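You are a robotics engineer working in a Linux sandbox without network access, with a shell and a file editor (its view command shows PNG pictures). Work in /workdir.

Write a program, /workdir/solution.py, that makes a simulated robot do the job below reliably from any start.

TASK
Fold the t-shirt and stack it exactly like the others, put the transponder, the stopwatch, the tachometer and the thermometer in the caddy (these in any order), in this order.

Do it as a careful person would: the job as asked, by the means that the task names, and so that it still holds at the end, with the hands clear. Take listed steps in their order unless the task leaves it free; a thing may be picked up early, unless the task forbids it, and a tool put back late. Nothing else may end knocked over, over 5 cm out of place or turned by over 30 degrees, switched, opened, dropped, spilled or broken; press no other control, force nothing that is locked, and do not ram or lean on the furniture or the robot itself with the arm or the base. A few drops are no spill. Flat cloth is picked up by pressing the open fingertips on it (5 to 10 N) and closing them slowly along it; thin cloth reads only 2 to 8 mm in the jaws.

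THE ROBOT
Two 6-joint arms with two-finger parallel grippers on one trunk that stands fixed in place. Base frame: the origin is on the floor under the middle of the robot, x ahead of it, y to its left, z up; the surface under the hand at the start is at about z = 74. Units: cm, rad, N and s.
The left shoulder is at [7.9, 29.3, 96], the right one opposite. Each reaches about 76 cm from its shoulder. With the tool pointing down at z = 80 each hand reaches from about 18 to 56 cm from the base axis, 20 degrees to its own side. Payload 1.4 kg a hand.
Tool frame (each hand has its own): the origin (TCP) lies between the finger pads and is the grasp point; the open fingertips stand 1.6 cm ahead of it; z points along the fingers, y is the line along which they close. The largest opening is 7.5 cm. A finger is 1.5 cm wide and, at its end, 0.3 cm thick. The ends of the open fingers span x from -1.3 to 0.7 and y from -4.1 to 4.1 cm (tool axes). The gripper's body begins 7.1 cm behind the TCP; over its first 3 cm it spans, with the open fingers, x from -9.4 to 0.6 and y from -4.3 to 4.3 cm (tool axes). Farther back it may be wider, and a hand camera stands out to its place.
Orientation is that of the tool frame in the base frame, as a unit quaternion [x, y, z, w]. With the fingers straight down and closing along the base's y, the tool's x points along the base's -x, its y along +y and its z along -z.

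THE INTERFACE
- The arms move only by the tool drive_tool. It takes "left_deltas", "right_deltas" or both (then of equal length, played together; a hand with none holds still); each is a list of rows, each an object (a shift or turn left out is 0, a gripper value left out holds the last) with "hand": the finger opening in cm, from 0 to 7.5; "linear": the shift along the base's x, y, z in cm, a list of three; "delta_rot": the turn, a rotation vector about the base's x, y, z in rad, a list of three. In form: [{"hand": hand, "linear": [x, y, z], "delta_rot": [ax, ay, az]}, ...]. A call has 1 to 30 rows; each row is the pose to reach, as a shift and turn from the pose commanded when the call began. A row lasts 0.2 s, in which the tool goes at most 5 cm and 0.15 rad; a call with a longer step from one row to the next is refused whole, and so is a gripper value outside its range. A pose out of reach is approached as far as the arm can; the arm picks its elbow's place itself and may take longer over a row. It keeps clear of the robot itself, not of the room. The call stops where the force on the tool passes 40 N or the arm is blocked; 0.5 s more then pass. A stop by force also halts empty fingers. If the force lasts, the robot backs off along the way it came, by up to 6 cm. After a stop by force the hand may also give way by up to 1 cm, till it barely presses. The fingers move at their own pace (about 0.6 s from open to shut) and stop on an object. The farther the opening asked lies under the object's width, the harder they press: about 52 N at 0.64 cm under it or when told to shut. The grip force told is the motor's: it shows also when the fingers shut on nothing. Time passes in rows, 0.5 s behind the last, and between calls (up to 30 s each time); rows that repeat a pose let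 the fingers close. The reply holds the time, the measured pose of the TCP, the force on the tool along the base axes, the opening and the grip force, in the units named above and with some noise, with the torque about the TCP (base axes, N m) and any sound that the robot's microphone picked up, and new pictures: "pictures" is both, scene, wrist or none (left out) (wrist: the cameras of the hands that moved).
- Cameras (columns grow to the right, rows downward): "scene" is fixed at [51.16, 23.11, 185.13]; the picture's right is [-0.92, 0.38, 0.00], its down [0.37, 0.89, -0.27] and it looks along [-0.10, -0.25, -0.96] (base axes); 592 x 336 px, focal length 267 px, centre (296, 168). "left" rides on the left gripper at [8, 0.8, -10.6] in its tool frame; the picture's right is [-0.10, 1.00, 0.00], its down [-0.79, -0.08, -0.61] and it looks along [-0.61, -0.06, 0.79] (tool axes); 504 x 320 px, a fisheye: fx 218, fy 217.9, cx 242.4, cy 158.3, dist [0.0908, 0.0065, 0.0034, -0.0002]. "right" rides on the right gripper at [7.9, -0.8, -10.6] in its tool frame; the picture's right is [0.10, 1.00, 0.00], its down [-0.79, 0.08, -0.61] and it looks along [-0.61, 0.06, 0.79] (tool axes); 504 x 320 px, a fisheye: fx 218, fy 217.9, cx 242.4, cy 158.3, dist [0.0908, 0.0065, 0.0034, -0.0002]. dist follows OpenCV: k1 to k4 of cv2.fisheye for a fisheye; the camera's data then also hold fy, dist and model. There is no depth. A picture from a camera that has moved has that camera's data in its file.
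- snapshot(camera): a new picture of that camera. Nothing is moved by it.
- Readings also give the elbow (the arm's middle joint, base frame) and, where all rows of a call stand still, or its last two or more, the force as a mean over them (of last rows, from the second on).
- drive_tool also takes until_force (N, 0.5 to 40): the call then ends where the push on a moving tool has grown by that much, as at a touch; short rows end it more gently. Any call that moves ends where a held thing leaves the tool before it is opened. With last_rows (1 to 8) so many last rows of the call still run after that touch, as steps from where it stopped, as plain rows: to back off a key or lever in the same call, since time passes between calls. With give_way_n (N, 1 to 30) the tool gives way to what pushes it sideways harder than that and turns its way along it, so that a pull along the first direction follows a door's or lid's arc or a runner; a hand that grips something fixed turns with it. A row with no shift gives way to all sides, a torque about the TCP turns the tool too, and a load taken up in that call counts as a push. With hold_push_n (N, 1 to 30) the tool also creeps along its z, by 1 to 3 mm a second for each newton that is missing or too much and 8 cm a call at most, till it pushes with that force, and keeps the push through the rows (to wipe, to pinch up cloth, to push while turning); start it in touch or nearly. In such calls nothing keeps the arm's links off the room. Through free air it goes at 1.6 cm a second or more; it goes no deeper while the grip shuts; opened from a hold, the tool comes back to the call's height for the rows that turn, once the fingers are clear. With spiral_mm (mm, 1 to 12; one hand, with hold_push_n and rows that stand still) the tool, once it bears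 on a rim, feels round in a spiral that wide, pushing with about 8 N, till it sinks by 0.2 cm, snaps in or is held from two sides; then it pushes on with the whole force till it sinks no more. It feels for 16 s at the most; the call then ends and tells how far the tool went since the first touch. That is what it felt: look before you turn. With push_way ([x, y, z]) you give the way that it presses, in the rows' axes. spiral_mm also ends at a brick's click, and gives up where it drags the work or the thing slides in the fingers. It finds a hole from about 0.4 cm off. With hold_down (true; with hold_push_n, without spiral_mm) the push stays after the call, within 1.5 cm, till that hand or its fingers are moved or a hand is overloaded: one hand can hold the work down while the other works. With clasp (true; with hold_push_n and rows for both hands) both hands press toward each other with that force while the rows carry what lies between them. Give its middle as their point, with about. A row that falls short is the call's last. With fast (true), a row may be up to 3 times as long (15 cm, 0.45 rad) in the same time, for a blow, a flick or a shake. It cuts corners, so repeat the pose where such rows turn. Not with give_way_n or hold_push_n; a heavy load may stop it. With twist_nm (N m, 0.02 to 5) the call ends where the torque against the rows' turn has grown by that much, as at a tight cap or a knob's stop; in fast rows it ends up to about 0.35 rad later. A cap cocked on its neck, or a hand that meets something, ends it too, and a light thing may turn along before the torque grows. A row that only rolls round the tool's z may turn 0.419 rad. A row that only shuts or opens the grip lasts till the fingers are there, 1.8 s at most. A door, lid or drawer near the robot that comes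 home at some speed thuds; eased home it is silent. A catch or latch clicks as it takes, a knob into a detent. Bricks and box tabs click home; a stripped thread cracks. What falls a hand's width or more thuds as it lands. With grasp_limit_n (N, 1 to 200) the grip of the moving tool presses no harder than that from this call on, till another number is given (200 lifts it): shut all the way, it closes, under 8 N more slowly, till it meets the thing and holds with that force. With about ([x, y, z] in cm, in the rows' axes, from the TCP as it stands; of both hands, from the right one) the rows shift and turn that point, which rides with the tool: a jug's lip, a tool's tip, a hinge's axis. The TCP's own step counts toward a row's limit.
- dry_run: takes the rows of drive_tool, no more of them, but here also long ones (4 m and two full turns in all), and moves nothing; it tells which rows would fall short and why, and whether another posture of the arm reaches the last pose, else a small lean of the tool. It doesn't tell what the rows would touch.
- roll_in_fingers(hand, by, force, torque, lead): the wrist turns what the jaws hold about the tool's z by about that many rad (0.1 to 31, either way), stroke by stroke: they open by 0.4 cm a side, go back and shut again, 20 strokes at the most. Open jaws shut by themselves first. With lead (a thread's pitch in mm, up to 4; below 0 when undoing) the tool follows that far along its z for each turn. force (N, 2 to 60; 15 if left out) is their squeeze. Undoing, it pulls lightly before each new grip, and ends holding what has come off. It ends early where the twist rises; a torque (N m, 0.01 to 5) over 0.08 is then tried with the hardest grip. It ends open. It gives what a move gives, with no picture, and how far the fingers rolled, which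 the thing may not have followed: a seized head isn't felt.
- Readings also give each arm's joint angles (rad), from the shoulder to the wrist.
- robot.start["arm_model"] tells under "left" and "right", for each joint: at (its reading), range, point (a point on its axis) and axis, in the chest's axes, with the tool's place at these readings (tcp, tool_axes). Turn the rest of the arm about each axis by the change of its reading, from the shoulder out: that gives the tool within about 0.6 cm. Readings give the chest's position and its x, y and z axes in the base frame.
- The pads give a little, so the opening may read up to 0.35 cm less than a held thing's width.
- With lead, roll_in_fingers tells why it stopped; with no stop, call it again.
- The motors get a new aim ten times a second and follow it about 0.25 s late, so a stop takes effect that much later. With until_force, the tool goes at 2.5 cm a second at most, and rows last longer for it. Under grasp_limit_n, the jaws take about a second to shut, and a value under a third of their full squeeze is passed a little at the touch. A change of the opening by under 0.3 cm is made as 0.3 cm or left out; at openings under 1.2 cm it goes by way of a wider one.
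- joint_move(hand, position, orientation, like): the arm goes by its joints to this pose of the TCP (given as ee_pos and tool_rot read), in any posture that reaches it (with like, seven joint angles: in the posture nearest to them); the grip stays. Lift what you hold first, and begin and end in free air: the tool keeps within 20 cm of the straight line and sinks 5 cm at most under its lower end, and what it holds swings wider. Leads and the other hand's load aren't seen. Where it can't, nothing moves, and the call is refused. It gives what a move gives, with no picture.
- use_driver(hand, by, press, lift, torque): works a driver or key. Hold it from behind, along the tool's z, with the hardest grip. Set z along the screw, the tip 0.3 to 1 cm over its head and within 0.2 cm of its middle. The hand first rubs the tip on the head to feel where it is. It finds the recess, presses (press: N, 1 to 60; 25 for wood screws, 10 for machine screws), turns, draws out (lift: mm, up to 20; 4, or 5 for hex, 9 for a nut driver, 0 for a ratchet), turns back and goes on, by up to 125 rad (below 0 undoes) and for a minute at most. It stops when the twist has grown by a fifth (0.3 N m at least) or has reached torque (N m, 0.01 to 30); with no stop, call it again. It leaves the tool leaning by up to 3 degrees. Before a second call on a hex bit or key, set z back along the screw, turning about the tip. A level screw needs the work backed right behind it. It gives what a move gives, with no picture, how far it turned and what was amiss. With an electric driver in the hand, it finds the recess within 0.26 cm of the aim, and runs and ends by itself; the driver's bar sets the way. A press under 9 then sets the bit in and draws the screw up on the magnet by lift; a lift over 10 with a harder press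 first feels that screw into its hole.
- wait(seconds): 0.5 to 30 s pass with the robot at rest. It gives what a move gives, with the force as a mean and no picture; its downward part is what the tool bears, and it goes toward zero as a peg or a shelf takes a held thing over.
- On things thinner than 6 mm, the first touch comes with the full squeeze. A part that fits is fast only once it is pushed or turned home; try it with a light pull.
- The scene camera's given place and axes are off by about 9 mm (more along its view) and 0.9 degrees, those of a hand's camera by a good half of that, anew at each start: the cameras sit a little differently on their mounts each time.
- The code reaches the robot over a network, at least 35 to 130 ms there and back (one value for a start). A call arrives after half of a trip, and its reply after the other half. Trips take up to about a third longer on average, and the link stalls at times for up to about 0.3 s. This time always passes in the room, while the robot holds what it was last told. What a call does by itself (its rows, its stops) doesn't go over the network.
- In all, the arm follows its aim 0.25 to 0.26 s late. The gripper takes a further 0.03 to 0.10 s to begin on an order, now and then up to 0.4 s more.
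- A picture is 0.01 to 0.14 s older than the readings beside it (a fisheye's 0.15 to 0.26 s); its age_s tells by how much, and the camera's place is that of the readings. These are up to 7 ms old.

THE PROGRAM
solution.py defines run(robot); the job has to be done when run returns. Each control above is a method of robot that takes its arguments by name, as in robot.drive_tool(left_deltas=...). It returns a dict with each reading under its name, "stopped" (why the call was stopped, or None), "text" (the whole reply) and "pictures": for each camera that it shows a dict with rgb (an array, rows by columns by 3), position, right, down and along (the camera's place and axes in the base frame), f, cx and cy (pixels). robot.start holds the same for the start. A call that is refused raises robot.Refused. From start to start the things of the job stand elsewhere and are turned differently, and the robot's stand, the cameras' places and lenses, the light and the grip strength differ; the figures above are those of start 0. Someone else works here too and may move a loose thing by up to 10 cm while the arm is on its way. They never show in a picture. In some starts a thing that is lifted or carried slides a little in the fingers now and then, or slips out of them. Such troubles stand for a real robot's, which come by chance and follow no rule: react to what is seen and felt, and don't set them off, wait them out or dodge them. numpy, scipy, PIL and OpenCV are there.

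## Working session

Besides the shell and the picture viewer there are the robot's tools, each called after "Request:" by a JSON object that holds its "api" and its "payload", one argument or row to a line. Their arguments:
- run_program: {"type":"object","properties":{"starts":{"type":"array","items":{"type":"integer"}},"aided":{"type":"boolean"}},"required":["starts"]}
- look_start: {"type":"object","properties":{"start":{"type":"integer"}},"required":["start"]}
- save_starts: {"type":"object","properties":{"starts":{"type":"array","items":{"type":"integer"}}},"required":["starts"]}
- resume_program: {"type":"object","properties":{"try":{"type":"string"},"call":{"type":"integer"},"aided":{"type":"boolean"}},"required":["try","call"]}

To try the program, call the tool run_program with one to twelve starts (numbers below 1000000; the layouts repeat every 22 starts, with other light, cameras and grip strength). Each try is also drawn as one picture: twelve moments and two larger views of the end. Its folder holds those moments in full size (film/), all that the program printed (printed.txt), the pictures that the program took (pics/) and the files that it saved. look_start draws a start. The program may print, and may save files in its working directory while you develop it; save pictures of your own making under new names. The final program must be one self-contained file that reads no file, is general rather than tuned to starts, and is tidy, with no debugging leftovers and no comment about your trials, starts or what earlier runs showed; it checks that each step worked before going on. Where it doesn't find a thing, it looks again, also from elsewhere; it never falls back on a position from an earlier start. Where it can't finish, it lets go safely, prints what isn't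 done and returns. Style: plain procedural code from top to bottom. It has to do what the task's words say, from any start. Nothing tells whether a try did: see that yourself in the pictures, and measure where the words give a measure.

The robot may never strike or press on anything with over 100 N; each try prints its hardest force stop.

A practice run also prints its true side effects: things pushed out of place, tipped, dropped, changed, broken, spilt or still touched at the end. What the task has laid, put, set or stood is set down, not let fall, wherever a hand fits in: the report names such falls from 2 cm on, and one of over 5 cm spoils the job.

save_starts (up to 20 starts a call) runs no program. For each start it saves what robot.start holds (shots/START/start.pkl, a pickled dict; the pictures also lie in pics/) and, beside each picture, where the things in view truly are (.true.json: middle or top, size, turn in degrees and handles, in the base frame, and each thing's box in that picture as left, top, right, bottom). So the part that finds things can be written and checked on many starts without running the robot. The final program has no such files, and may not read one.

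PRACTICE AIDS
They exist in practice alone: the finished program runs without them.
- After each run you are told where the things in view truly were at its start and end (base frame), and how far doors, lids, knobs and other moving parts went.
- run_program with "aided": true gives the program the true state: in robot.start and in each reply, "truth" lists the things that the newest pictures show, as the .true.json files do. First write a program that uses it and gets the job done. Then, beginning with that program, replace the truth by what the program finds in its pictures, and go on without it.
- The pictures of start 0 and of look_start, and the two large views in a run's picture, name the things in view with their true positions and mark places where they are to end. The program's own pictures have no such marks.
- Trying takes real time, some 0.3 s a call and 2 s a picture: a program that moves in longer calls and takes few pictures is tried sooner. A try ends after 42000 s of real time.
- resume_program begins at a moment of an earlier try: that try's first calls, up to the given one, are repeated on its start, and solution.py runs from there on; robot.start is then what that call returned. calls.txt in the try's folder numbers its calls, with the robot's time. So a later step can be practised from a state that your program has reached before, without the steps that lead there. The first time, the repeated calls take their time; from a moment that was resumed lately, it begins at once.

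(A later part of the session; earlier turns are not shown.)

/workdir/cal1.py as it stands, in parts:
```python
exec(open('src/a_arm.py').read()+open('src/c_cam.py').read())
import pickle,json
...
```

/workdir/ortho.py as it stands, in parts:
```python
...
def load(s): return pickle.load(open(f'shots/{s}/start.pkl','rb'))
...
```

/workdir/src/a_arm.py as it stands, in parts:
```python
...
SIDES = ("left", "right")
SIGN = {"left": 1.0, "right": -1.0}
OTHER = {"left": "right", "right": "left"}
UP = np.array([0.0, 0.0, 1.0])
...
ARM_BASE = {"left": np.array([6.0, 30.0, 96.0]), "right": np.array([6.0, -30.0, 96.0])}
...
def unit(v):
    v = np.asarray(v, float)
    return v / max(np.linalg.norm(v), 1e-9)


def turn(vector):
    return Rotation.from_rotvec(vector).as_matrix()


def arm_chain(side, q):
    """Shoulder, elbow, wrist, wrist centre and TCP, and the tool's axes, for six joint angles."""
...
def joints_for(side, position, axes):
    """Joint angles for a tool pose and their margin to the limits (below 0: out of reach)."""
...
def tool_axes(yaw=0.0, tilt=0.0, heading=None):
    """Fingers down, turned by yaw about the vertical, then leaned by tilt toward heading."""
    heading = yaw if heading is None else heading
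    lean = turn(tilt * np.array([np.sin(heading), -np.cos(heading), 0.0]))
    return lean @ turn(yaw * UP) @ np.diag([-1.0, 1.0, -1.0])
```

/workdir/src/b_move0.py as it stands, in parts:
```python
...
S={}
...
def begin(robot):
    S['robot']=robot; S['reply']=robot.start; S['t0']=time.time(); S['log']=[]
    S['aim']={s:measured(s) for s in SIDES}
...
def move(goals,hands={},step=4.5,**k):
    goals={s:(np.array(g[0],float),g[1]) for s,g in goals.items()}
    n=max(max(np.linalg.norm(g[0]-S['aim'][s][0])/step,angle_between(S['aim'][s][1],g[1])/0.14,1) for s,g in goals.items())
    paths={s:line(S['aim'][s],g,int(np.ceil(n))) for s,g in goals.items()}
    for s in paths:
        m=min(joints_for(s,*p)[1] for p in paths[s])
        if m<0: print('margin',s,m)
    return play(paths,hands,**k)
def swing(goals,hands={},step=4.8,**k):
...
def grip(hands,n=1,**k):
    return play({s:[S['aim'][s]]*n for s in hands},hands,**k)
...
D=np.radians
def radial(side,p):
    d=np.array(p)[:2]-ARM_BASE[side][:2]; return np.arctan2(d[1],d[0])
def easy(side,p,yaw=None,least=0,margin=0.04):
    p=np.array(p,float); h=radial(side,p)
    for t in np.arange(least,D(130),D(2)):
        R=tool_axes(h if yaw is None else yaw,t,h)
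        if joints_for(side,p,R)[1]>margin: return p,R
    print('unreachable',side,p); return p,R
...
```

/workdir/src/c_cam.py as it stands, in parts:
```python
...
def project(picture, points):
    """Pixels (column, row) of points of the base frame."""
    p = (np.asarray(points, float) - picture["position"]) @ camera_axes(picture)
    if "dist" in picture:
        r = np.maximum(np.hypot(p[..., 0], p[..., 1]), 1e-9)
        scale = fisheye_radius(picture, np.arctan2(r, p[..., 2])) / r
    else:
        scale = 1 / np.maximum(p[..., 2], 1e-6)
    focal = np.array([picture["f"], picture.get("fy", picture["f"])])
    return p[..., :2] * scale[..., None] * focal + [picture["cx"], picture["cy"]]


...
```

View /workdir/v/s.png

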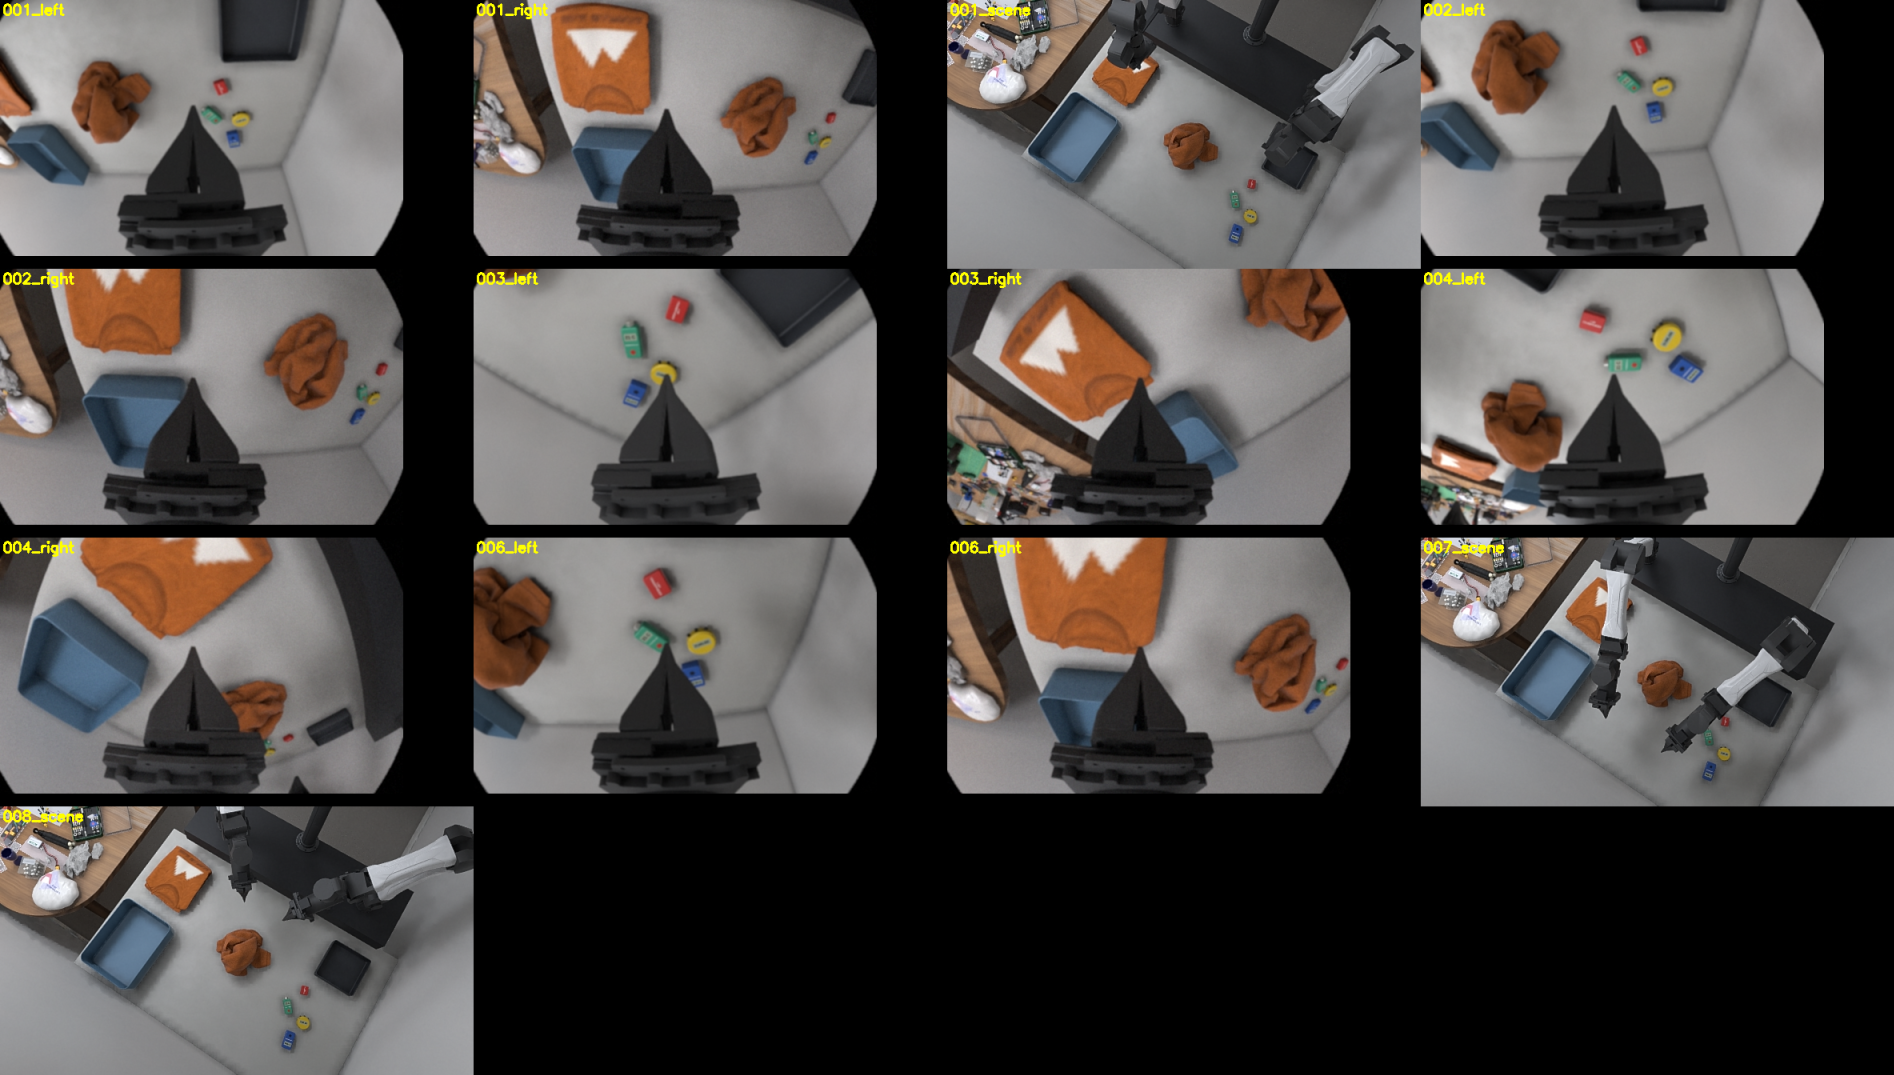

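```bash
cd /workdir; cat > src/e3.py <<'E'
import builtins
def print(*a):
    with open('log.txt','a') as f: builtins.print(*a,file=f)
def view_pose(side,H,z,dist=36):
    h=radial(side,H); s=SIGN[side]
    R=tool_axes(h,np.pi/2)@turn([0,0,s*np.pi/2])
    look=R@unit([-0.25,0,1]); R=turn((h-np.arctan2(look[1],look[0]))*UP)@R
    cam=np.array([H[0]-dist*np.cos(h),H[1]-dist*np.sin(h),z])
    return cam-R@np.array([8,0,-10.6]),R
def look(c,tag):
    r=S['robot'].snapshot(camera=c); S['log'].append((tag,{**S['reply'],**r})); pickle.dump(S['log'],open('log.pkl','wb'))
    x=[x for x in r['truth'] if 'own_corners' in x]
    if x:
        print('TRUTH',tag,x[0]['own_corners'],x[0]['neck'],x[0]['lies_open']); return x[0]
def air_grab(side,p,tilt=D(75)):
    R=tool_axes(radial(side,p),tilt)
    swing({side:(p-9*R[:,2],R)},{side:6})
    move({side:(p+0.5*R[:,2],R)},pictures='wrist')
    grip({side:0},pictures='wrist')
def run(robot):
    begin(robot)
    c=np.array(look('scene','start')['centre']); yc=c[1]
    H=np.array([44,yc*0.5])
    swing({'left':view_pose('left',H,110),'right':easy('right',[c[0],c[1],92])})
    move({'right':easy('right',[c[0],c[1],81])})
    grip({'right':0})
    swing({'right':easy('right',[*H,130],margin=0.12)})
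    t=look('left','hang1') or look('scene','hang1')
    oc=np.array(t['own_corners']); a=int(np.argmin(oc[:2,2]))
    air_grab('left',oc[a]+[0,0,2])
    grip({'right':7.5})
    p,R=S['aim']['right']; move({'right':(p-12*R[:,2],R)})
    swing({'right':view_pose('right',H,110),'left':(np.array([*H,140.]),tool_axes(radial('left',H),D(100)))})
    best=[]
    for dy in (0,-35,-70,35,70):
        if dy: move({'left':(np.array([*H,140.]),tool_axes(radial('left',H)+D(dy)*0.8,D(100)))})
        t=look('right','hang2') or look('scene','hang2')
        oc=np.array(t['own_corners']); best.append(((oc[1-a]-t['centre'])[:2]@unit(ARM_BASE['right'][:2]-H),dy))
    dy=max(best)[1]; print(best)
    move({'left':(np.array([*H,140.]),tool_axes(radial('left',H)+D(dy)*0.8,D(100)))})
    t=look('right','hang3') or look('scene','hang3')
    air_grab('right',np.array(t['own_corners'][1-a])+[0,0,1])
    look('scene','two')
    W=17
    def both(x,z,tilt): return {s:(np.array([x,yc+SIGN[s]*W,z]),tool_axes(-SIGN[s]*D(12),D(tilt))) for s in SIDES}
    swing(both(45,130,85)); look('scene','spread')
    move(both(70,124,100),step=3); look('scene','far')
    move(both(60,110,65),step=3)
    move(both(28,78,0),step=3); look('scene','laid')
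    grip({'left':5,'right':5})
    move(both(28,88,0))
    swing({s:easy(s,[30,yc+SIGN[s]*22,101],-SIGN[s]*0.3) for s in SIDES},{'left':0,'right':0})
    look('left','end');look('right','end');look('scene','end')
E
cat src/a_arm.py src/b_move0.py src/e3.py > solution.py; python3 - <<'E'
exec(open('/workdir/solution.py').read())
import builtins; print=builtins.print
np.set_printoptions(precision=2,suppress=True)
H=np.array([44,0])
for s in SIDES:
    p,R=view_pose(s,H,110); print(p,R[:,0],joints_for(s,p,R))
    for z in (95,100,110):
      for back in (0,9,14):
        R=tool_axes(radial(s,H),D(75)); print(z,back,joints_for(s,np.array([*H,z])-back*R[:,2],R)[1].round(2),end='; ')
    print()
for dy in (-70,-35,0,35,70): print(joints_for('left',np.array([*H,140.]),tool_axes(radial('left',H)+D(dy)*0.8,D(100))))
for x,z,t in ((45,130,85),(70,124,100),(60,110,65),(28,78,0)): print(joints_for('left',np.array([x,14,z]),tool_axes(-D(12),D(t))))
E
```

```text
[ 22.12  10.66 110.  ] [ 0.41  0.91 -0.  ] (array([-1.62, -0.72,  2.76, -0.47,  1.2 ,  1.57]), np.float64(0.2850065583492465))
95 0 0.73; 95 9 0.45; 95 14 0.34; 100 0 0.83; 100 9 0.59; 100 14 0.51; 110 0 1.13; 110 9 0.96; 110 14 0.91; 
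[ 22.12 -10.66 110.  ] [ 0.41 -0.91 -0.  ] (array([ 1.62, -0.72,  2.76, -0.47, -1.2 , -1.57]), np.float64(0.2850065583492465))
95 0 0.73; 95 9 0.45; 95 14 0.34; 100 0 0.83; 100 9 0.59; 100 14 0.51; 110 0 1.13; 110 9 0.96; 110 14 0.91; 
(array([-0.32,  0.68,  0.24,  0.01, -1.27, -0.61]), np.float64(-0.280437121459024))
(array([-0.43,  0.31,  0.68,  0.35, -0.71, -0.15]), np.float64(0.25924351426984277))
(array([-0.67,  0.17,  0.84,  0.39,  0.  ,  0.  ]), np.float64(0.4213146403507854))
(array([-0.91,  0.31,  0.68,  0.35,  0.71,  0.15]), np.float64(0.25924351426984443))
(array([-1.02,  0.68,  0.24,  0.01,  1.27,  0.61]), np.float64(-0.28043712145902466))
(array([-0.5 , -0.14,  1.35,  0.46,  0.29, -0.03]), np.float64(0.927267893304099))
(array([-0.26,  0.61,  0.94, -0.15,  0.05,  0.01]), np.float64(0.5156612527144204))
(array([-0.31,  0.37,  1.3 ,  0.34,  0.09, -0.04]), np.float64(0.8849857154839176))
(array([-0.57,  0.45,  2.15,  0.55,  0.  , -0.36]), np.float64(0.90185702096209))
```

```bash
cd /workdir; sed -i 's/turn(\[0,0,s\*np.pi\/2\])/turn([0,0,-s*np.pi\/2])/; s/D(dy)\*0.8/D(dy)*0.65/g; s/\[\*H,140.\]/[*H,137.]/g' src/e3.py; cat src/a_arm.py src/b_move0.py src/e3.py > solution.py; python3 - <<'E'
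exec(open('/workdir/solution.py').read())
import builtins; print=builtins.print
np.set_printoptions(precision=2,suppress=True)
H=np.array([44,-2])
for s in SIDES:
  for d in (36,32):
    p,R=view_pose(s,H,110,d); q,m=joints_for(s,p,R); print(p,R[:,0],q,m,arm_chain(s,q)[0].round(0).tolist())
for dy in (-70,-35,0,35,70): print(joints_for('left',np.array([*H,137.]),tool_axes(radial('left',H)+D(dy)*0.65,D(100))))
E
```

```text
[ 29.16  17.29 110.  ] [-0.81 -0.59 -0.  ] [ 0.19 -0.67  2.75 -0.51 -1.14 -1.57] 0.29970753806048833 [[8.0, 30.0, 96.0], [-8.0, 27.0, 117.0], [16.0, 32.0, 110.0], [23.0, 33.0, 110.0], [29.0, 17.0, 110.0]]
[ 32.22  14.71 110.  ] [-0.81 -0.59 -0.  ] [ 0.04 -0.51  2.69 -0.61 -0.98 -1.57] 0.3618661975478723 [[8.0, 30.0, 96.0], [-5.0, 30.0, 119.0], [19.0, 30.0, 110.0], [26.0, 31.0, 110.0], [32.0, 15.0, 110.0]]
[ 27.94 -20.28 110.  ] [-0.77  0.64 -0.  ] [-0.38 -0.76  2.78 -0.44  1.26  1.57] 0.26848990276995055 [[8.0, -31.0, 96.0], [-9.0, -24.0, 115.0], [14.0, -33.0, 110.0], [21.0, -36.0, 110.0], [28.0, -20.0, 110.0]]
[ 31.16 -17.91 110.  ] [-0.77  0.64 -0.  ] [-0.19 -0.61  2.73 -0.55  1.07  1.57] 0.32056764094655144 [[8.0, -30.0, 96.0], [-7.0, -27.0, 118.0], [17.0, -32.0, 110.0], [24.0, -34.0, 110.0], [31.0, -18.0, 110.0]]
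(array([-0.39,  0.43,  0.71,  0.06, -1.08, -0.34]), np.float64(0.29129741972345197))
(array([-0.51,  0.19,  0.99,  0.19, -0.58, -0.12]), np.float64(0.5670646435346645))
(array([-0.7 ,  0.11,  1.07,  0.22, -0.  , -0.  ]), np.float64(0.6493204869865081))
(array([-0.89,  0.19,  0.99,  0.19,  0.58,  0.12]), np.float64(0.5670646435346645))
(array([-1.01,  0.43,  0.71,  0.06,  1.08,  0.34]), np.float64(0.29129741972345197))
```

Request:
{"api": "run_program", "payload": {
  "starts": [1,2,5,6,10,13],
  "aided": true
}}

```text
start 1: the program ran to its end; ended at 59 s after 40 calls; force stops 1, the hardest at 48 N; side effects: none; picture: runs/006_start1/film.png
truly, at the start (base frame, cm): orange club t-shirt middle [42.1, -4.5, 77.5], its own corners (two of the hem, then the upper outer ends) [[50.2, -5.0, 74.2], [42.6, -6.8, 74.1], [40.4, 5.3, 74.1], [48.2, -11.8, 74.3]], the middle of its top edge [33.0, 0.8, 74.1], 17% lying open; transponder middle [51.3, 25.2, 74.8], turned -5.0 degrees; race caddy top [28.2, 31.7, 74.4], turned -90.0 degrees; stopwatch middle [44.9, 30.3, 74.8], turned 82.0 degrees; tachometer middle [53.6, 36.7, 74.9], turned -153.0 degrees; thermometer middle [60.6, 24.1, 74.9], turned 121.0 degrees; caddy middle [28.2, 31.7, 75.7], turned -90.0 degrees; folded club t-shirt middle [28.9, -39.5, 77.1], turned -89.0 degrees; folded club t-shirt middle [28.7, -40.3, 75.0], turned -92.0 degrees
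truly, at the end (base frame, cm): orange club t-shirt middle [48.5, -5.9, 76.2], its own corners (two of the hem, then the upper outer ends) [[56.3, -6.9, 74.5], [50.3, -7.0, 75.6], [56.8, -5.0, 74.1], [39.6, -13.2, 74.6]], the middle of its top edge [47.1, 4.6, 74.6], 22% lying open; transponder middle [51.3, 25.2, 74.8], turned -5.0 degrees; race caddy top [28.2, 31.7, 74.4], turned -90.0 degrees; stopwatch middle [44.9, 30.3, 74.8], turned 82.0 degrees; tachometer middle [53.6, 36.7, 74.9], turned -153.0 degrees; thermometer middle [60.6, 24.1, 74.9], turned 121.0 degrees; folded club t-shirt middle [28.9, -39.5, 77.1], turned -89.0 degrees; folded club t-shirt middle [28.7, -40.3, 75.0], turned -92.0 degrees; caddy middle [28.2, 31.7, 75.7], turned -90.0 degrees; washing basket middle [62.6, -43.9, 78.2], turned -2.0 degrees

start 2: the program ran to its end; ended at 55 s after 40 calls; force stops 0; side effects: none; picture: runs/006_start2/film.png
truly, at the start (base frame, cm): orange club t-shirt middle [43.9, 2.5, 77.5], its own corners (two of the hem, then the upper outer ends) [[35.8, 2.9, 74.2], [43.4, 4.8, 74.1], [45.6, -7.3, 74.1], [37.8, 9.8, 74.3]], the middle of its top edge [53.0, -2.8, 74.1], 17% lying open; transponder middle [43.2, 30.4, 74.8], turned -109.0 degrees; race caddy top [28.2, 36.7, 74.4], turned -90.0 degrees; stopwatch middle [44.0, 40.7, 74.8], turned -36.0 degrees; tachometer middle [52.8, 39.0, 74.9], turned -1.0 degrees; thermometer middle [61.3, 30.1, 74.9], turned 45.0 degrees; caddy middle [28.2, 36.7, 75.7], turned -90.0 degrees; folded club t-shirt middle [29.7, -37.7, 77.1], turned -92.0 degrees; folded club t-shirt middle [29.4, -38.7, 75.0], turned -94.0 degrees
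truly, at the end (base frame, cm): orange club t-shirt middle [37.8, 7.9, 75.7], its own corners (two of the hem, then the upper outer ends) [[26.3, 14.2, 74.5], [29.3, -16.1, 75.9], [56.4, 1.1, 74.1], [22.9, 19.7, 74.4]], the middle of its top edge [45.2, 22.0, 77.0], 45% lying open; transponder middle [43.2, 30.4, 74.8], turned -109.0 degrees; race caddy top [28.2, 36.7, 74.4], turned -90.0 degrees; stopwatch middle [44.0, 40.7, 74.8], turned -36.0 degrees; tachometer middle [52.8, 39.0, 74.9], turned -1.0 degrees; thermometer middle [61.3, 30.1, 74.9], turned 45.0 degrees; caddy middle [28.2, 36.7, 75.7], turned -90.0 degrees; folded club t-shirt middle [29.7, -37.7, 77.1], turned -92.0 degrees; folded club t-shirt middle [29.4, -38.7, 75.0], turned -94.0 degrees; washing basket middle [62.3, -38.3, 78.2], turned 7.0 degrees

start 5: the program ran to its end; ended at 54 s after 40 calls; force stops 1, the hardest at 40 N; side effects: none; picture: runs/006_start5/film.png
truly, at the start (base frame, cm): orange club t-shirt middle [47.0, 7.7, 77.7], its own corners (two of the hem, then the upper outer ends) [[45.8, 14.5, 74.2], [48.8, 10.0, 74.2], [48.0, -3.3, 74.1], [40.7, 9.1, 74.5]], the middle of its top edge [46.3, 4.3, 79.8], 17% lying open; transponder middle [46.2, 33.2, 74.8], turned -71.0 degrees; race caddy top [33.2, 41.7, 74.4], turned -90.0 degrees; stopwatch middle [59.9, 41.8, 74.8], turned 97.0 degrees; tachometer middle [47.4, 55.3, 74.9], turned 98.0 degrees; thermometer middle [57.7, 32.3, 74.9], turned -62.0 degrees; caddy middle [33.2, 41.7, 75.7], turned -90.0 degrees; folded club t-shirt middle [37.8, -32.0, 77.1], turned -87.0 degrees; folded club t-shirt middle [37.7, -32.6, 75.0], turned -90.0 degrees
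truly, at the end (base frame, cm): orange club t-shirt middle [42.0, 13.0, 75.4], its own corners (two of the hem, then the upper outer ends) [[26.9, 23.4, 74.2], [49.3, 27.1, 74.2], [60.5, 12.8, 74.1], [26.9, 1.9, 74.1]], the middle of its top edge [44.1, -5.7, 74.2], 53% lying open; transponder middle [46.2, 33.2, 74.8], turned -71.0 degrees; race caddy top [33.2, 41.7, 74.4], turned -90.0 degrees; stopwatch middle [59.9, 41.8, 74.8], turned 97.0 degrees; tachometer middle [47.4, 55.3, 74.9], turned 98.0 degrees; thermometer middle [57.7, 32.3, 74.9], turned -62.0 degrees; caddy middle [33.2, 41.7, 75.7], turned -90.0 degrees; folded club t-shirt middle [37.8, -32.0, 77.1], turned -87.0 degrees; folded club t-shirt middle [37.7, -32.6, 75.0], turned -90.0 degrees

start 6: the program ran to its end; ended at 56 s after 40 calls; force stops 0; side effects: none; picture: runs/006_start6/film.png
truly, at the start (base frame, cm): orange club t-shirt middle [44.0, 0.3, 77.7], its own corners (two of the hem, then the upper outer ends) [[45.2, -6.5, 74.2], [42.2, -2.1, 74.2], [43.0, 11.3, 74.1], [50.3, -1.1, 74.5]], the middle of its top edge [44.7, 3.7, 79.8], 16% lying open; transponder middle [43.4, 28.9, 74.8], turned 20.0 degrees; race caddy top [28.2, 36.7, 74.4], turned -90.0 degrees; stopwatch middle [53.9, 34.3, 74.8], turned 107.0 degrees; tachometer middle [62.2, 32.8, 74.9], turned -78.0 degrees; thermometer middle [51.7, 26.2, 74.9], turned 130.0 degrees; caddy middle [28.2, 36.7, 75.7], turned -90.0 degrees; folded club t-shirt middle [32.0, -37.2, 77.1], turned -94.0 degrees; folded club t-shirt middle [31.7, -38.4, 75.0], turned -96.0 degrees
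truly, at the end (base frame, cm): orange club t-shirt middle [43.9, 1.4, 75.4], its own corners (two of the hem, then the upper outer ends) [[31.6, 7.4, 75.8], [35.9, -0.8, 75.3], [53.7, -11.2, 75.8], [61.4, 6.5, 74.3]], the middle of its top edge [54.0, -1.0, 74.1], 43% lying open; transponder middle [43.4, 28.9, 74.8], turned 20.0 degrees; race caddy top [28.2, 36.7, 74.4], turned -90.0 degrees; stopwatch middle [53.9, 34.3, 74.8], turned 107.0 degrees; tachometer middle [62.2, 32.8, 74.9], turned -78.0 degrees; thermometer middle [51.7, 26.2, 74.9], turned 130.0 degrees; folded club t-shirt middle [32.0, -37.2, 77.1], turned -94.0 degrees; caddy middle [28.2, 36.7, 75.7], turned -90.0 degrees; folded club t-shirt middle [31.7, -38.4, 75.0], turned -96.0 degrees

start 10: the program ran to its end; ended at 59 s after 40 calls; force stops 0; side effects: none; picture: runs/006_start10/film.png
truly, at the start (base frame, cm): orange club t-shirt middle [43.9, 12.5, 77.5], its own corners (two of the hem, then the upper outer ends) [[35.8, 12.9, 74.2], [43.4, 14.8, 74.1], [45.6, 2.7, 74.1], [37.8, 19.8, 74.3]], the middle of its top edge [53.0, 7.2, 74.1], 17% lying open; transponder middle [43.1, 40.7, 74.8], turned -5.0 degrees; race caddy top [28.2, 46.7, 74.4], turned -90.0 degrees; stopwatch middle [44.0, 50.7, 74.8], turned -44.0 degrees; tachometer middle [66.4, 47.5, 74.9], turned 44.0 degrees; thermometer middle [52.1, 35.9, 74.9], turned -164.0 degrees; caddy middle [28.2, 46.7, 75.7], turned -90.0 degrees; folded club t-shirt middle [30.6, -21.0, 77.1], turned -87.0 degrees; folded club t-shirt middle [30.6, -21.6, 75.0], turned -89.0 degrees
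truly, at the end (base frame, cm): orange club t-shirt middle [42.1, 13.7, 75.4], its own corners (two of the hem, then the upper outer ends) [[48.9, 9.0, 74.2], [30.1, -5.6, 74.4], [61.8, 2.5, 74.1], [24.6, 31.5, 74.9]], the middle of its top edge [51.7, 28.3, 74.2], 52% lying open; transponder middle [43.1, 40.7, 74.8], turned -5.0 degrees; race caddy top [28.2, 46.7, 74.4], turned -90.0 degrees; stopwatch middle [44.0, 50.7, 74.8], turned -44.0 degrees; tachometer middle [66.4, 47.5, 74.9], turned 44.0 degrees; thermometer middle [52.1, 35.9, 74.9], turned -164.0 degrees; folded club t-shirt middle [30.6, -21.0, 77.1], turned -87.0 degrees; folded club t-shirt middle [30.6, -21.6, 75.0], turned -89.0 degrees; caddy middle [28.2, 46.7, 75.7], turned -90.0 degrees

start 13: the program ran to its end; ended at 57 s after 40 calls; force stops 2, the hardest at 70 N; side effects: none; picture: runs/006_start13/film.png
truly, at the start (base frame, cm): orange club t-shirt middle [42.1, -4.5, 77.5], its own corners (two of the hem, then the upper outer ends) [[50.2, -5.0, 74.2], [42.6, -6.8, 74.1], [40.4, 5.3, 74.1], [48.2, -11.8, 74.3]], the middle of its top edge [33.0, 0.8, 74.1], 17% lying open; transponder middle [41.9, 23.9, 74.8], turned -97.0 degrees; race caddy top [28.2, 31.7, 74.4], turned -90.0 degrees; stopwatch middle [52.1, 37.2, 74.8], turned -30.0 degrees; tachometer middle [65.7, 27.5, 74.9], turned -84.0 degrees; thermometer middle [48.0, 23.3, 74.9], turned -143.0 degrees; caddy middle [28.2, 31.7, 75.7], turned -90.0 degrees; folded club t-shirt middle [30.0, -40.2, 77.1], turned -87.0 degrees; folded club t-shirt middle [30.0, -40.8, 75.0], turned -89.0 degrees
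truly, at the end (base frame, cm): orange club t-shirt middle [49.1, -5.1, 76.3], its own corners (two of the hem, then the upper outer ends) [[55.9, -6.9, 74.1], [51.0, -3.9, 76.4], [58.5, 0.0, 74.1], [43.1, -13.2, 74.5]], the middle of its top edge [44.0, 5.9, 74.2], 21% lying open; transponder middle [41.9, 23.9, 74.8], turned -97.0 degrees; race caddy top [28.2, 31.7, 74.4], turned -90.0 degrees; stopwatch middle [52.1, 37.2, 74.8], turned -30.0 degrees; tachometer middle [65.7, 27.5, 74.9], turned -84.0 degrees; thermometer middle [48.0, 23.3, 74.9], turned -143.0 degrees; folded club t-shirt middle [30.0, -40.2, 77.1], turned -87.0 degrees; folded club t-shirt middle [30.0, -40.8, 75.0], turned -89.0 degrees; caddy middle [28.2, 31.7, 75.7], turned -90.0 degrees; washing basket middle [62.2, -39.1, 78.2], turned 1.0 degrees
```

```bash
cd /workdir; cat runs/006_start1/log.txt | cut -c1-220
```

```text
TRUTH start [[50.2, -5.0, 74.2], [42.6, -6.8, 74.1], [40.4, 5.3, 74.1], [48.2, -11.8, 74.3]] [33.0, 0.8, 74.1] 0.17
t 4.4 real 9 None []
     left aim [ 29.2  17.1 110. ] at [29.25, 17.2, 110.08] F [-0.1, -0.4, 2.3] gap 7.52 0.0
     right aim [42.1 -4.5 92. ] at [42.05, -4.3, 92.15] F [-5.5, -4.2, -1.9] gap 7.52 0.0
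t 5.6 real 28 None []
     right aim [42.1 -4.5 81. ] at [42.2, -4.25, 81.56] F [-1.2, -0.6, 1.6] gap 7.52 0.0
t 11.3 real 227 None []
     right aim [42.1 -4.5 81. ] at [42.02, -4.38, 80.97] F [1.3, 0.9, 0.1] gap 0.84 19.1
t 14.6 real 329 None []
     right aim [ 44.   -2.3 130. ] at [44.21, -2.42, 129.0] F [-3.4, -2.9, -6.9] gap 0.8 16.7
TRUTH hang1 [[56.4, -0.3, 113.9], [50.1, -3.8, 119.4], [51.5, 3.3, 108.2], [53.1, -8.3, 107.2]] [44.4, 1.8, 106.8] 0.12
t 18.1 real 437 None []
     left aim [ 48.9   4.2 118.2] at [48.73, 4.42, 118.17] F [-1.3, 1.9, -0.2] gap 6.0 0.0
t 19.3 real 485 None []
     left aim [ 56.8  -0.5 115.8] at [56.78, -0.17, 116.34] F [-2.2, 2.1, -0.4] gap 6.0 0.1
t 20.6 real 535 None []
     left aim [ 56.8  -0.5 115.8] at [56.79, -0.29, 116.2] F [-2.2, 3.1, -0.3] gap 0.0 46.0
t 21.9 real 567 None []
     right aim [ 44.   -2.3 130. ] at [44.3, -2.44, 129.56] F [-1.3, 0.3, -1.9] gap 7.48 0.0
t 23.1 real 584 None []
     right aim [ 34.7  -9.1 133.3] at [34.7, -9.07, 133.56] F [0.3, -0.8, -3.2] gap 7.48 0.0
t 26.6 real 592 None []
     right aim [ 27.9 -20.5 110. ] at [28.06, -20.51, 110.01] F [2.4, -0.3, 3.0] gap 7.48 0.1
     left aim [ 44.   -2.3 137. ] at [44.34, -2.2, 136.54] F [0.7, 0.1, 0.1] gap 0.0 45.9
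TRUTH hang2 [[56.3, -6.9, 74.5], [50.3, -7.0, 75.6], [56.8, -5.0, 74.1], [39.6, -13.2, 74.6]] [47.1, 4.6, 74.6] 0.22
t 28.0 real 596 None []
     left aim [ 44.   -2.2 137. ] at [43.99, -2.27, 136.85] F [-4.4, 2.3, -6.7] gap 0.0 46.1
TRUTH hang2 [[56.3, -6.9, 74.5], [50.3, -7.0, 75.6], [56.8, -5.0, 74.1], [39.6, -13.2, 74.6]] [47.1, 4.6, 74.6] 0.22
t 29.5 real 601 None []
     left aim [ 44.   -2.2 137. ] at [43.77, -2.21, 137.08] F [-0.5, -1.6, 1.4] gap 0.0 45.5
TRUTH hang2 [[56.3, -6.9, 74.5], [50.3, -7.0, 75.6], [56.8, -5.0, 74.1], [39.6, -13.2, 74.6]] [47.1, 4.6, 74.6] 0.22
t 32.1 real 610 None []
     left aim [ 44.   -2.2 137. ] at [43.98, -2.17, 136.83] F [1.3, -0.6, 0.8] gap 0.0 46.2
TRUTH hang2 [[56.3, -6.9, 74.5], [50.3, -7.0, 75.6], [56.8, -5.0, 74.1], [39.6, -13.2, 74.6]] [47.1, 4.6, 74.6] 0.22
t 33.7 real 615 None []
     left aim [ 44.   -2.2 137. ] at [44.0, -2.22, 136.99] F [-2.0, 4.4, -4.8] gap 0.0 45.9
TRUTH hang2 [[56.3, -6.9, 74.5], [50.3, -7.0, 75.6], [56.8, -5.0, 74.1], [39.6, -13.2, 74.6]] [47.1, 4.6, 74.6] 0.22
[(np.float64(-0.8049292389682083), 0), (np.float64(-0.8049292389682083), -35), (np.float64(-0.8049292389682083), -70), (np.float64(-0.8049292389682083), 35), (np.float64(-0.8049292389682083), 70)]
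t 34.7 real 619 None []
     left aim [ 44.   -2.2 137. ] at [43.98, -2.18, 137.07] F [0.0, 1.9, -2.3] gap 0.0 45.8
TRUTH hang3 [[56.3, -6.9, 74.5], [50.3, -7.0, 75.6], [56.8, -5.0, 74.1], [39.6, -13.2, 74.6]] [47.1, 4.6, 74.6] 0.22
margin right -0.07879582081130088 [ 4.78879406e-01  7.90658068e-01  2.65573347e+00 -1.61379582e+00
  7.26346447e-18  7.40088698e-17]
t 38.7 real 634 stopped in row 13 (right hand): the arm was blocked (hand on something outside); the commanded pose is now the measured one ['right hand out of reach, approached as far as the arm can: row 13 (row 13: joi
     right aim [ 42.6 -11.   78.9] at [43.13, -11.01, 81.3] F [-0.1, 1.1, -0.2] gap 6.0 0.1
t 39.7 real 648 stopped in row 3 (right hand): the force on the tool passed its limit at 48 N (the readings are from after the stop); the commanded pose is now the measured one ['stops so far: 2, the hardest at 48 N', 's
     right aim [50.7 -6.8 76.5] at [43.33, -10.89, 80.89] F [1.1, -0.3, -0.1] gap 6.0 0.1
t 41.2 real 677 None ['stops so far: 2, the hardest at 48 N']
     right aim [ 43.3 -10.9  80.9] at [43.4, -10.95, 81.02] F [0.3, 0.5, -0.2] gap 0.0 43.6
TRUTH two [[56.3, -6.9, 74.5], [50.3, -7.0, 75.6], [56.8, -5.0, 74.1], [39.6, -13.2, 74.6]] [47.1, 4.6, 74.6] 0.22
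t 45.1 real 691 None ['stops so far: 2, the hardest at 48 N']
     left aim [ 45.   12.5 130. ] at [45.03, 12.48, 130.15] F [3.2, -1.9, 3.9] gap 0.0 46.3
     right aim [ 45.  -21.5 130. ] at [44.9, -21.32, 129.93] F [-1.2, 0.4, -2.9] gap 0.0 42.6
TRUTH spread [[56.3, -6.9, 74.5], [50.3, -7.0, 75.6], [56.8, -5.0, 74.1], [39.6, -13.2, 74.6]] [47.1, 4.6, 74.6] 0.22
t 47.9 real 699 None ['stops so far: 2, the hardest at 48 N']
     left aim [ 70.   12.5 124. ] at [69.75, 12.55, 124.02] F [-1.1, -0.2, 0.4] gap 0.0 46.0
     right aim [ 70.  -21.5 124. ] at [69.97, -21.6, 123.86] F [-7.6, -0.5, -4.6] gap 0.0 43.4
TRUTH far [[56.3, -6.9, 74.5], [50.3, -7.0, 75.6], [56.8, -5.0, 74.1], [39.6, -13.2, 74.6]] [47.1, 4.6, 74.6] 0.22
t 50.0 real 706 None ['stops so far: 2, the hardest at 48 N']
     left aim [ 60.   12.5 110. ] at [60.22, 12.55, 109.88] F [3.7, -0.3, 1.1] gap 0.0 45.7
     right aim [ 60.  -21.5 110. ] at [60.19, -21.42, 109.75] F [-3.6, -2.0, -3.0] gap 0.0 43.1
t 53.8 real 716 None ['stops so far: 2, the hardest at 48 N']
     left aim [28.  12.5 78. ] at [28.36, 12.65, 78.3] F [-0.5, 1.5, 1.4] gap 0.0 45.8
     right aim [ 28.  -21.5  78. ] at [28.23, -21.55, 78.04] F [-0.1, -1.2, 1.7] gap 0.0 43.2
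TRUTH laid [[56.3, -6.9, 74.5], [50.3, -7.0, 75.6], [56.8, -5.0, 74.1], [39.6, -13.2, 74.6]] [47.1, 4.6, 74.6] 0.22
t 55.3 real 721 None ['stops so far: 2, the hardest at 48 N']
     left aim [28.  12.5 78. ] at [28.19, 12.69, 78.15] F [0.8, 0.4, 0.4] gap 5.04 0.1
     right aim [ 28.  -21.5  78. ] at [28.07, -21.56, 77.94] F [0.4, 0.0, 0.2] gap 4.96 0.0
t 56.5 real 724 None ['stops so far: 2, the hardest at 48 N']
     left aim [28.  12.5 88. ] at [27.9, 12.66, 87.74] F [-1.6, 0.6, -2.7] gap 5.04 0.0
     right aim [ 28.  -21.5  88. ] at [27.8, -21.65, 87.7] F [-1.6, 0.1, -1.7] gap 4.96 0.0
t 58.0 real 728 None ['stops so far: 2, the hardest at 48 N']
     left aim [ 30.   17.5 101. ] at [29.88, 17.59, 100.73] F [-0.1, -0.3, -1.6] gap 0.0 46.2
     right aim [ 30.  -26.5 101. ] at [29.77, -26.43, 100.61] F [-3.1, 0.7, -2.1] gap 0.0 34.0
TRUTH end [[56.3, -6.9, 74.5], [50.3, -7.0, 75.6], [56.8, -5.0, 74.1], [39.6, -13.2, 74.6]] [47.1, 4.6, 74.6] 0.22
TRUTH end [[56.3, -6.9, 74.5], [50.3, -7.0, 75.6], [56.8, -5.0, 74.1], [39.6, -13.2, 74.6]] [47.1, 4.6, 74.6] 0.22
TRUTH end [[56.3, -6.9, 74.5], [50.3, -7.0, 75.6], [56.8, -5.0, 74.1], [39.6, -13.2, 74.6]] [47.1, 4.6, 74.6] 0.22
```

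```bash
cd /workdir; cat > view1.py <<'E'
exec(open('src/a_arm.py').read()+open('src/c_cam.py').read())
import pickle,sys
def upright(pic,H,k=4,half=20,z0=72,z1=145):
    d=unit(np.r_[H[:2]-pic['position'][:2],0]); r=np.cross(d,UP)
    a,z=np.meshgrid(np.arange(-half,half,1/k),np.arange(z1,z0,-1/k))
    P=np.r_[H[:2],0]+a[...,None]*r+z[...,None]*UP
    u=project(pic,P).astype('f4')
    def to(p):
        v=p-pic['position']; q=pic['position']+v*((np.r_[H[:2],0]-pic['position'])@d)/(v@d)
        return int(((q-np.r_[H[:2],0])@r+half)*k),int((z1-q[2])*k)
    return cv2.remap(pic['rgb'][:,:,::-1],u[...,0],u[...,1],cv2.INTER_CUBIC),to
if __name__=='__main__':
  rows=[]
  for s in (2,5,6,10):
    log=pickle.load(open(f'runs/006_start{s}/log.pkl','rb')); row=[]
    for tag,r in log:
        if not tag.startswith('hang'): continue
        for cam,pic in r['pictures'].items():
            if cam=='scene': continue
            im,to=upright(pic,np.array(r[OTHER[cam]+'_ee_pos']),6)
            t=[x for x in r['truth'] if 'own_corners' in x][0]
            for n,p in zip('ABCDN',t['own_corners']+[t['neck']]): cv2.putText(im,n,to(np.array(p)),0,0.45,(255,255,0))
            row.append(im)
    rows.append(np.hstack(row))
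  cv2.imwrite('v/s.png',np.vstack(rows))
E
python3 view1.py; for s in 2 5 6 10; do echo == $s; grep -A0 "TRUTH \(hang1\|hang3\|two\|spread\|far\|laid\)\|stopped\|out of reach\|left the\|thud" runs/006_start$s/log.txt | cut -c1-330; grep -B1 "TRUTH two" runs/006_start$s/log.txt | head -1;  grep -B2 "TRUTH spread" runs/006_start$s/log.txt | head -2; done
```

```text
== 2
TRUTH hang1 [[44.8, 6.5, 109.0], [46.8, 9.3, 119.5], [53.2, 3.3, 110.5], [42.4, 7.1, 104.5]] [56.2, 6.3, 115.4] 0.12
--
TRUTH hang3 [[46.6, -0.5, 134.8], [44.2, -0.1, 106.9], [50.6, -1.1, 108.4], [46.1, -1.1, 129.9]] [43.7, 4.3, 124.4] 0.11
--
TRUTH two [[46.7, -0.5, 134.8], [44.9, -0.1, 107.2], [51.1, -0.8, 108.4], [46.3, -0.6, 129.8]] [43.7, 4.3, 124.4] 0.1
--
TRUTH spread [[46.7, 17.0, 127.9], [45.4, -13.2, 128.7], [50.1, 1.8, 105.3], [44.7, 15.6, 123.8]] [43.0, 23.8, 118.4] 0.16
--
TRUTH far [[72.1, 16.3, 121.5], [70.3, -12.7, 122.7], [78.1, 0.9, 99.9], [71.1, 14.8, 117.0]] [69.9, 22.9, 111.0] 0.22
--
TRUTH laid [[27.7, 18.2, 75.4], [29.0, -13.8, 78.0], [56.4, 1.1, 74.1], [22.9, 19.7, 74.8]] [45.3, 21.9, 77.0] 0.42
     right aim [ 44.6   0.2 107.8] at [44.5, -0.08, 107.78] F [-0.6, -0.6, 0.7] gap 0.35 19.4
     left aim [ 45.   19.5 130. ] at [44.95, 18.17, 129.92] F [2.3, -4.4, 4.4] gap 0.38 60.5
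     right aim [ 45.  -14.5 130. ] at [45.08, -13.43, 129.24] F [-0.2, 1.3, -3.3] gap 0.35 19.7
== 5
TRUTH hang1 [[46.2, 12.1, 102.2], [46.1, 9.2, 108.7], [49.1, 6.4, 116.2], [41.5, 7.6, 102.5]] [45.3, 3.9, 124.9] 0.1
--
TRUTH hang3 [[45.6, 5.0, 135.0], [41.6, 9.1, 116.1], [49.9, 2.5, 102.5], [39.9, 2.9, 121.2]] [40.4, -0.4, 111.7] 0.11
--
t 38.7 real 883 stopped in row 3 (right hand): the arm was blocked (hand on the other arm); the commanded pose is now the measured one ['right hand out of reach, approached as far as the arm can: row 3 (row 3: the arm would meet the other arm; short by 2.7 cm and 0.0 rad)', 'stops so far: 1', 'stopped in row 3 (right hand): the 
--
TRUTH two [[47.0, 7.8, 135.8], [42.8, 12.0, 116.8], [51.1, 6.0, 103.2], [41.8, 8.5, 123.2]] [39.6, 3.9, 112.4] 0.1
t 41.3 real 938 stopped in row 5 (left hand): the force on the tool passed its limit at 40 N (the readings are from after the stop) (hand on the other arm); the commanded pose is now the measured one ['stops so far: 2, the hardest at 40 N', 'stopped in row 5 (left hand): the force on the tool passed its limit at 40 N (the readin
--
TRUTH spread [[50.3, 7.3, 133.6], [60.1, 20.3, 136.1], [41.1, 28.3, 122.1], [39.9, 6.8, 122.8]] [49.8, 11.0, 113.0] 0.19
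--
TRUTH far [[70.6, 20.3, 120.9], [68.7, 24.7, 100.9], [72.6, 11.8, 88.0], [66.8, -3.3, 121.0]] [70.7, -4.8, 110.0] 0.17
--
TRUTH laid [[26.2, 23.3, 76.3], [49.3, 27.1, 74.2], [60.5, 12.8, 74.1], [29.2, -1.3, 74.2]] [44.0, -5.8, 74.2] 0.5
     right aim [ 38.8   6.6 119.4] at [38.45, 6.76, 119.4] F [-2.4, 0.2, -0.1] gap 1.32 58.0
     left aim [ 45.   24.7 130. ] at [48.94, 7.04, 135.88] F [-4.3, 2.6, -6.9] gap 0.26 21.3
     right aim [ 45.   -9.3 130. ] at [42.0, 4.78, 120.48] F [0.7, -4.2, 1.0] gap 0.2 57.5
== 6
TRUTH hang1 [[44.8, -4.3, 96.9], [47.6, -2.6, 105.0], [43.0, 7.4, 119.5], [51.8, 7.9, 113.1]] [44.7, 4.2, 130.2] 0.11
--
TRUTH hang3 [[42.3, -3.7, 135.3], [39.1, -1.0, 124.5], [37.3, 5.7, 100.0], [49.1, -1.1, 104.9]] [46.8, 0.5, 102.4] 0.12
--
TRUTH two [[42.3, -3.7, 135.2], [39.8, 0.5, 124.5], [36.6, 5.3, 100.0], [49.7, -0.3, 104.8]] [47.0, 1.4, 102.3] 0.11
--
TRUTH spread [[45.7, 6.9, 129.4], [47.6, -1.2, 126.7], [46.4, -9.5, 100.1], [52.5, 9.5, 97.3]] [41.9, 2.7, 94.2] 0.14
--
TRUTH far [[69.2, 7.0, 124.3], [70.9, -1.0, 121.3], [73.8, -5.8, 95.0], [78.1, 9.6, 92.5]] [69.0, 3.2, 88.5] 0.12
--
TRUTH laid [[32.9, 5.7, 75.8], [34.9, -4.9, 77.9], [54.0, -11.0, 75.9], [61.2, 6.3, 74.3]] [54.0, -1.0, 74.2] 0.39
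     right aim [ 39.5  -0.7 125.4] at [39.3, -0.9, 125.18] F [-0.2, -0.1, -0.3] gap 0.3 23.1
     left aim [ 45.   17.3 130. ] at [44.37, 11.69, 129.04] F [2.5, -12.2, 0.5] gap 0.25 54.1
     right aim [ 45.  -16.7 130. ] at [44.16, -10.61, 128.25] F [-0.1, 13.0, 0.3] gap 0.25 54.1
== 10
TRUTH hang1 [[44.7, 11.6, 110.3], [46.0, 14.4, 119.8], [49.4, 7.1, 110.5], [40.9, 16.5, 107.1]] [53.4, 6.2, 116.5] 0.12
--
TRUTH hang3 [[48.8, 1.1, 106.2], [41.2, 0.8, 89.8], [49.9, 5.6, 94.4], [46.9, 4.8, 130.9]] [43.8, 8.6, 115.9] 0.12
--
TRUTH two [[49.4, 1.7, 106.2], [42.7, 1.9, 90.1], [49.8, 6.4, 94.3], [46.9, 4.8, 130.9]] [43.5, 8.6, 115.9] 0.11
--
TRUTH spread [[44.1, 6.9, 107.3], [46.5, -3.6, 128.8], [45.1, -0.6, 101.3], [47.3, 27.9, 124.3]] [44.5, 25.4, 109.5] 0.18
--
TRUTH far [[72.8, 6.0, 101.9], [71.7, -4.0, 123.7], [74.2, -1.2, 96.1], [73.3, 27.9, 118.1]] [73.3, 24.8, 103.1] 0.18
--
TRUTH laid [[48.9, 9.0, 74.2], [28.7, -4.9, 76.3], [61.8, 2.5, 74.1], [25.1, 30.7, 75.6]] [51.7, 28.3, 74.2] 0.51
     right aim [41.6  1.1 90.7] at [41.48, 1.05, 90.8] F [-1.1, -0.5, -0.4] gap 0.23 8.8
     left aim [ 45.   29.5 130. ] at [45.07, 29.19, 129.9] F [0.1, -1.2, 0.3] gap 0.38 20.1
     right aim [ 45.   -4.5 130. ] at [44.93, -4.24, 129.28] F [1.5, 1.1, 0.1] gap 0.23 8.9
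```

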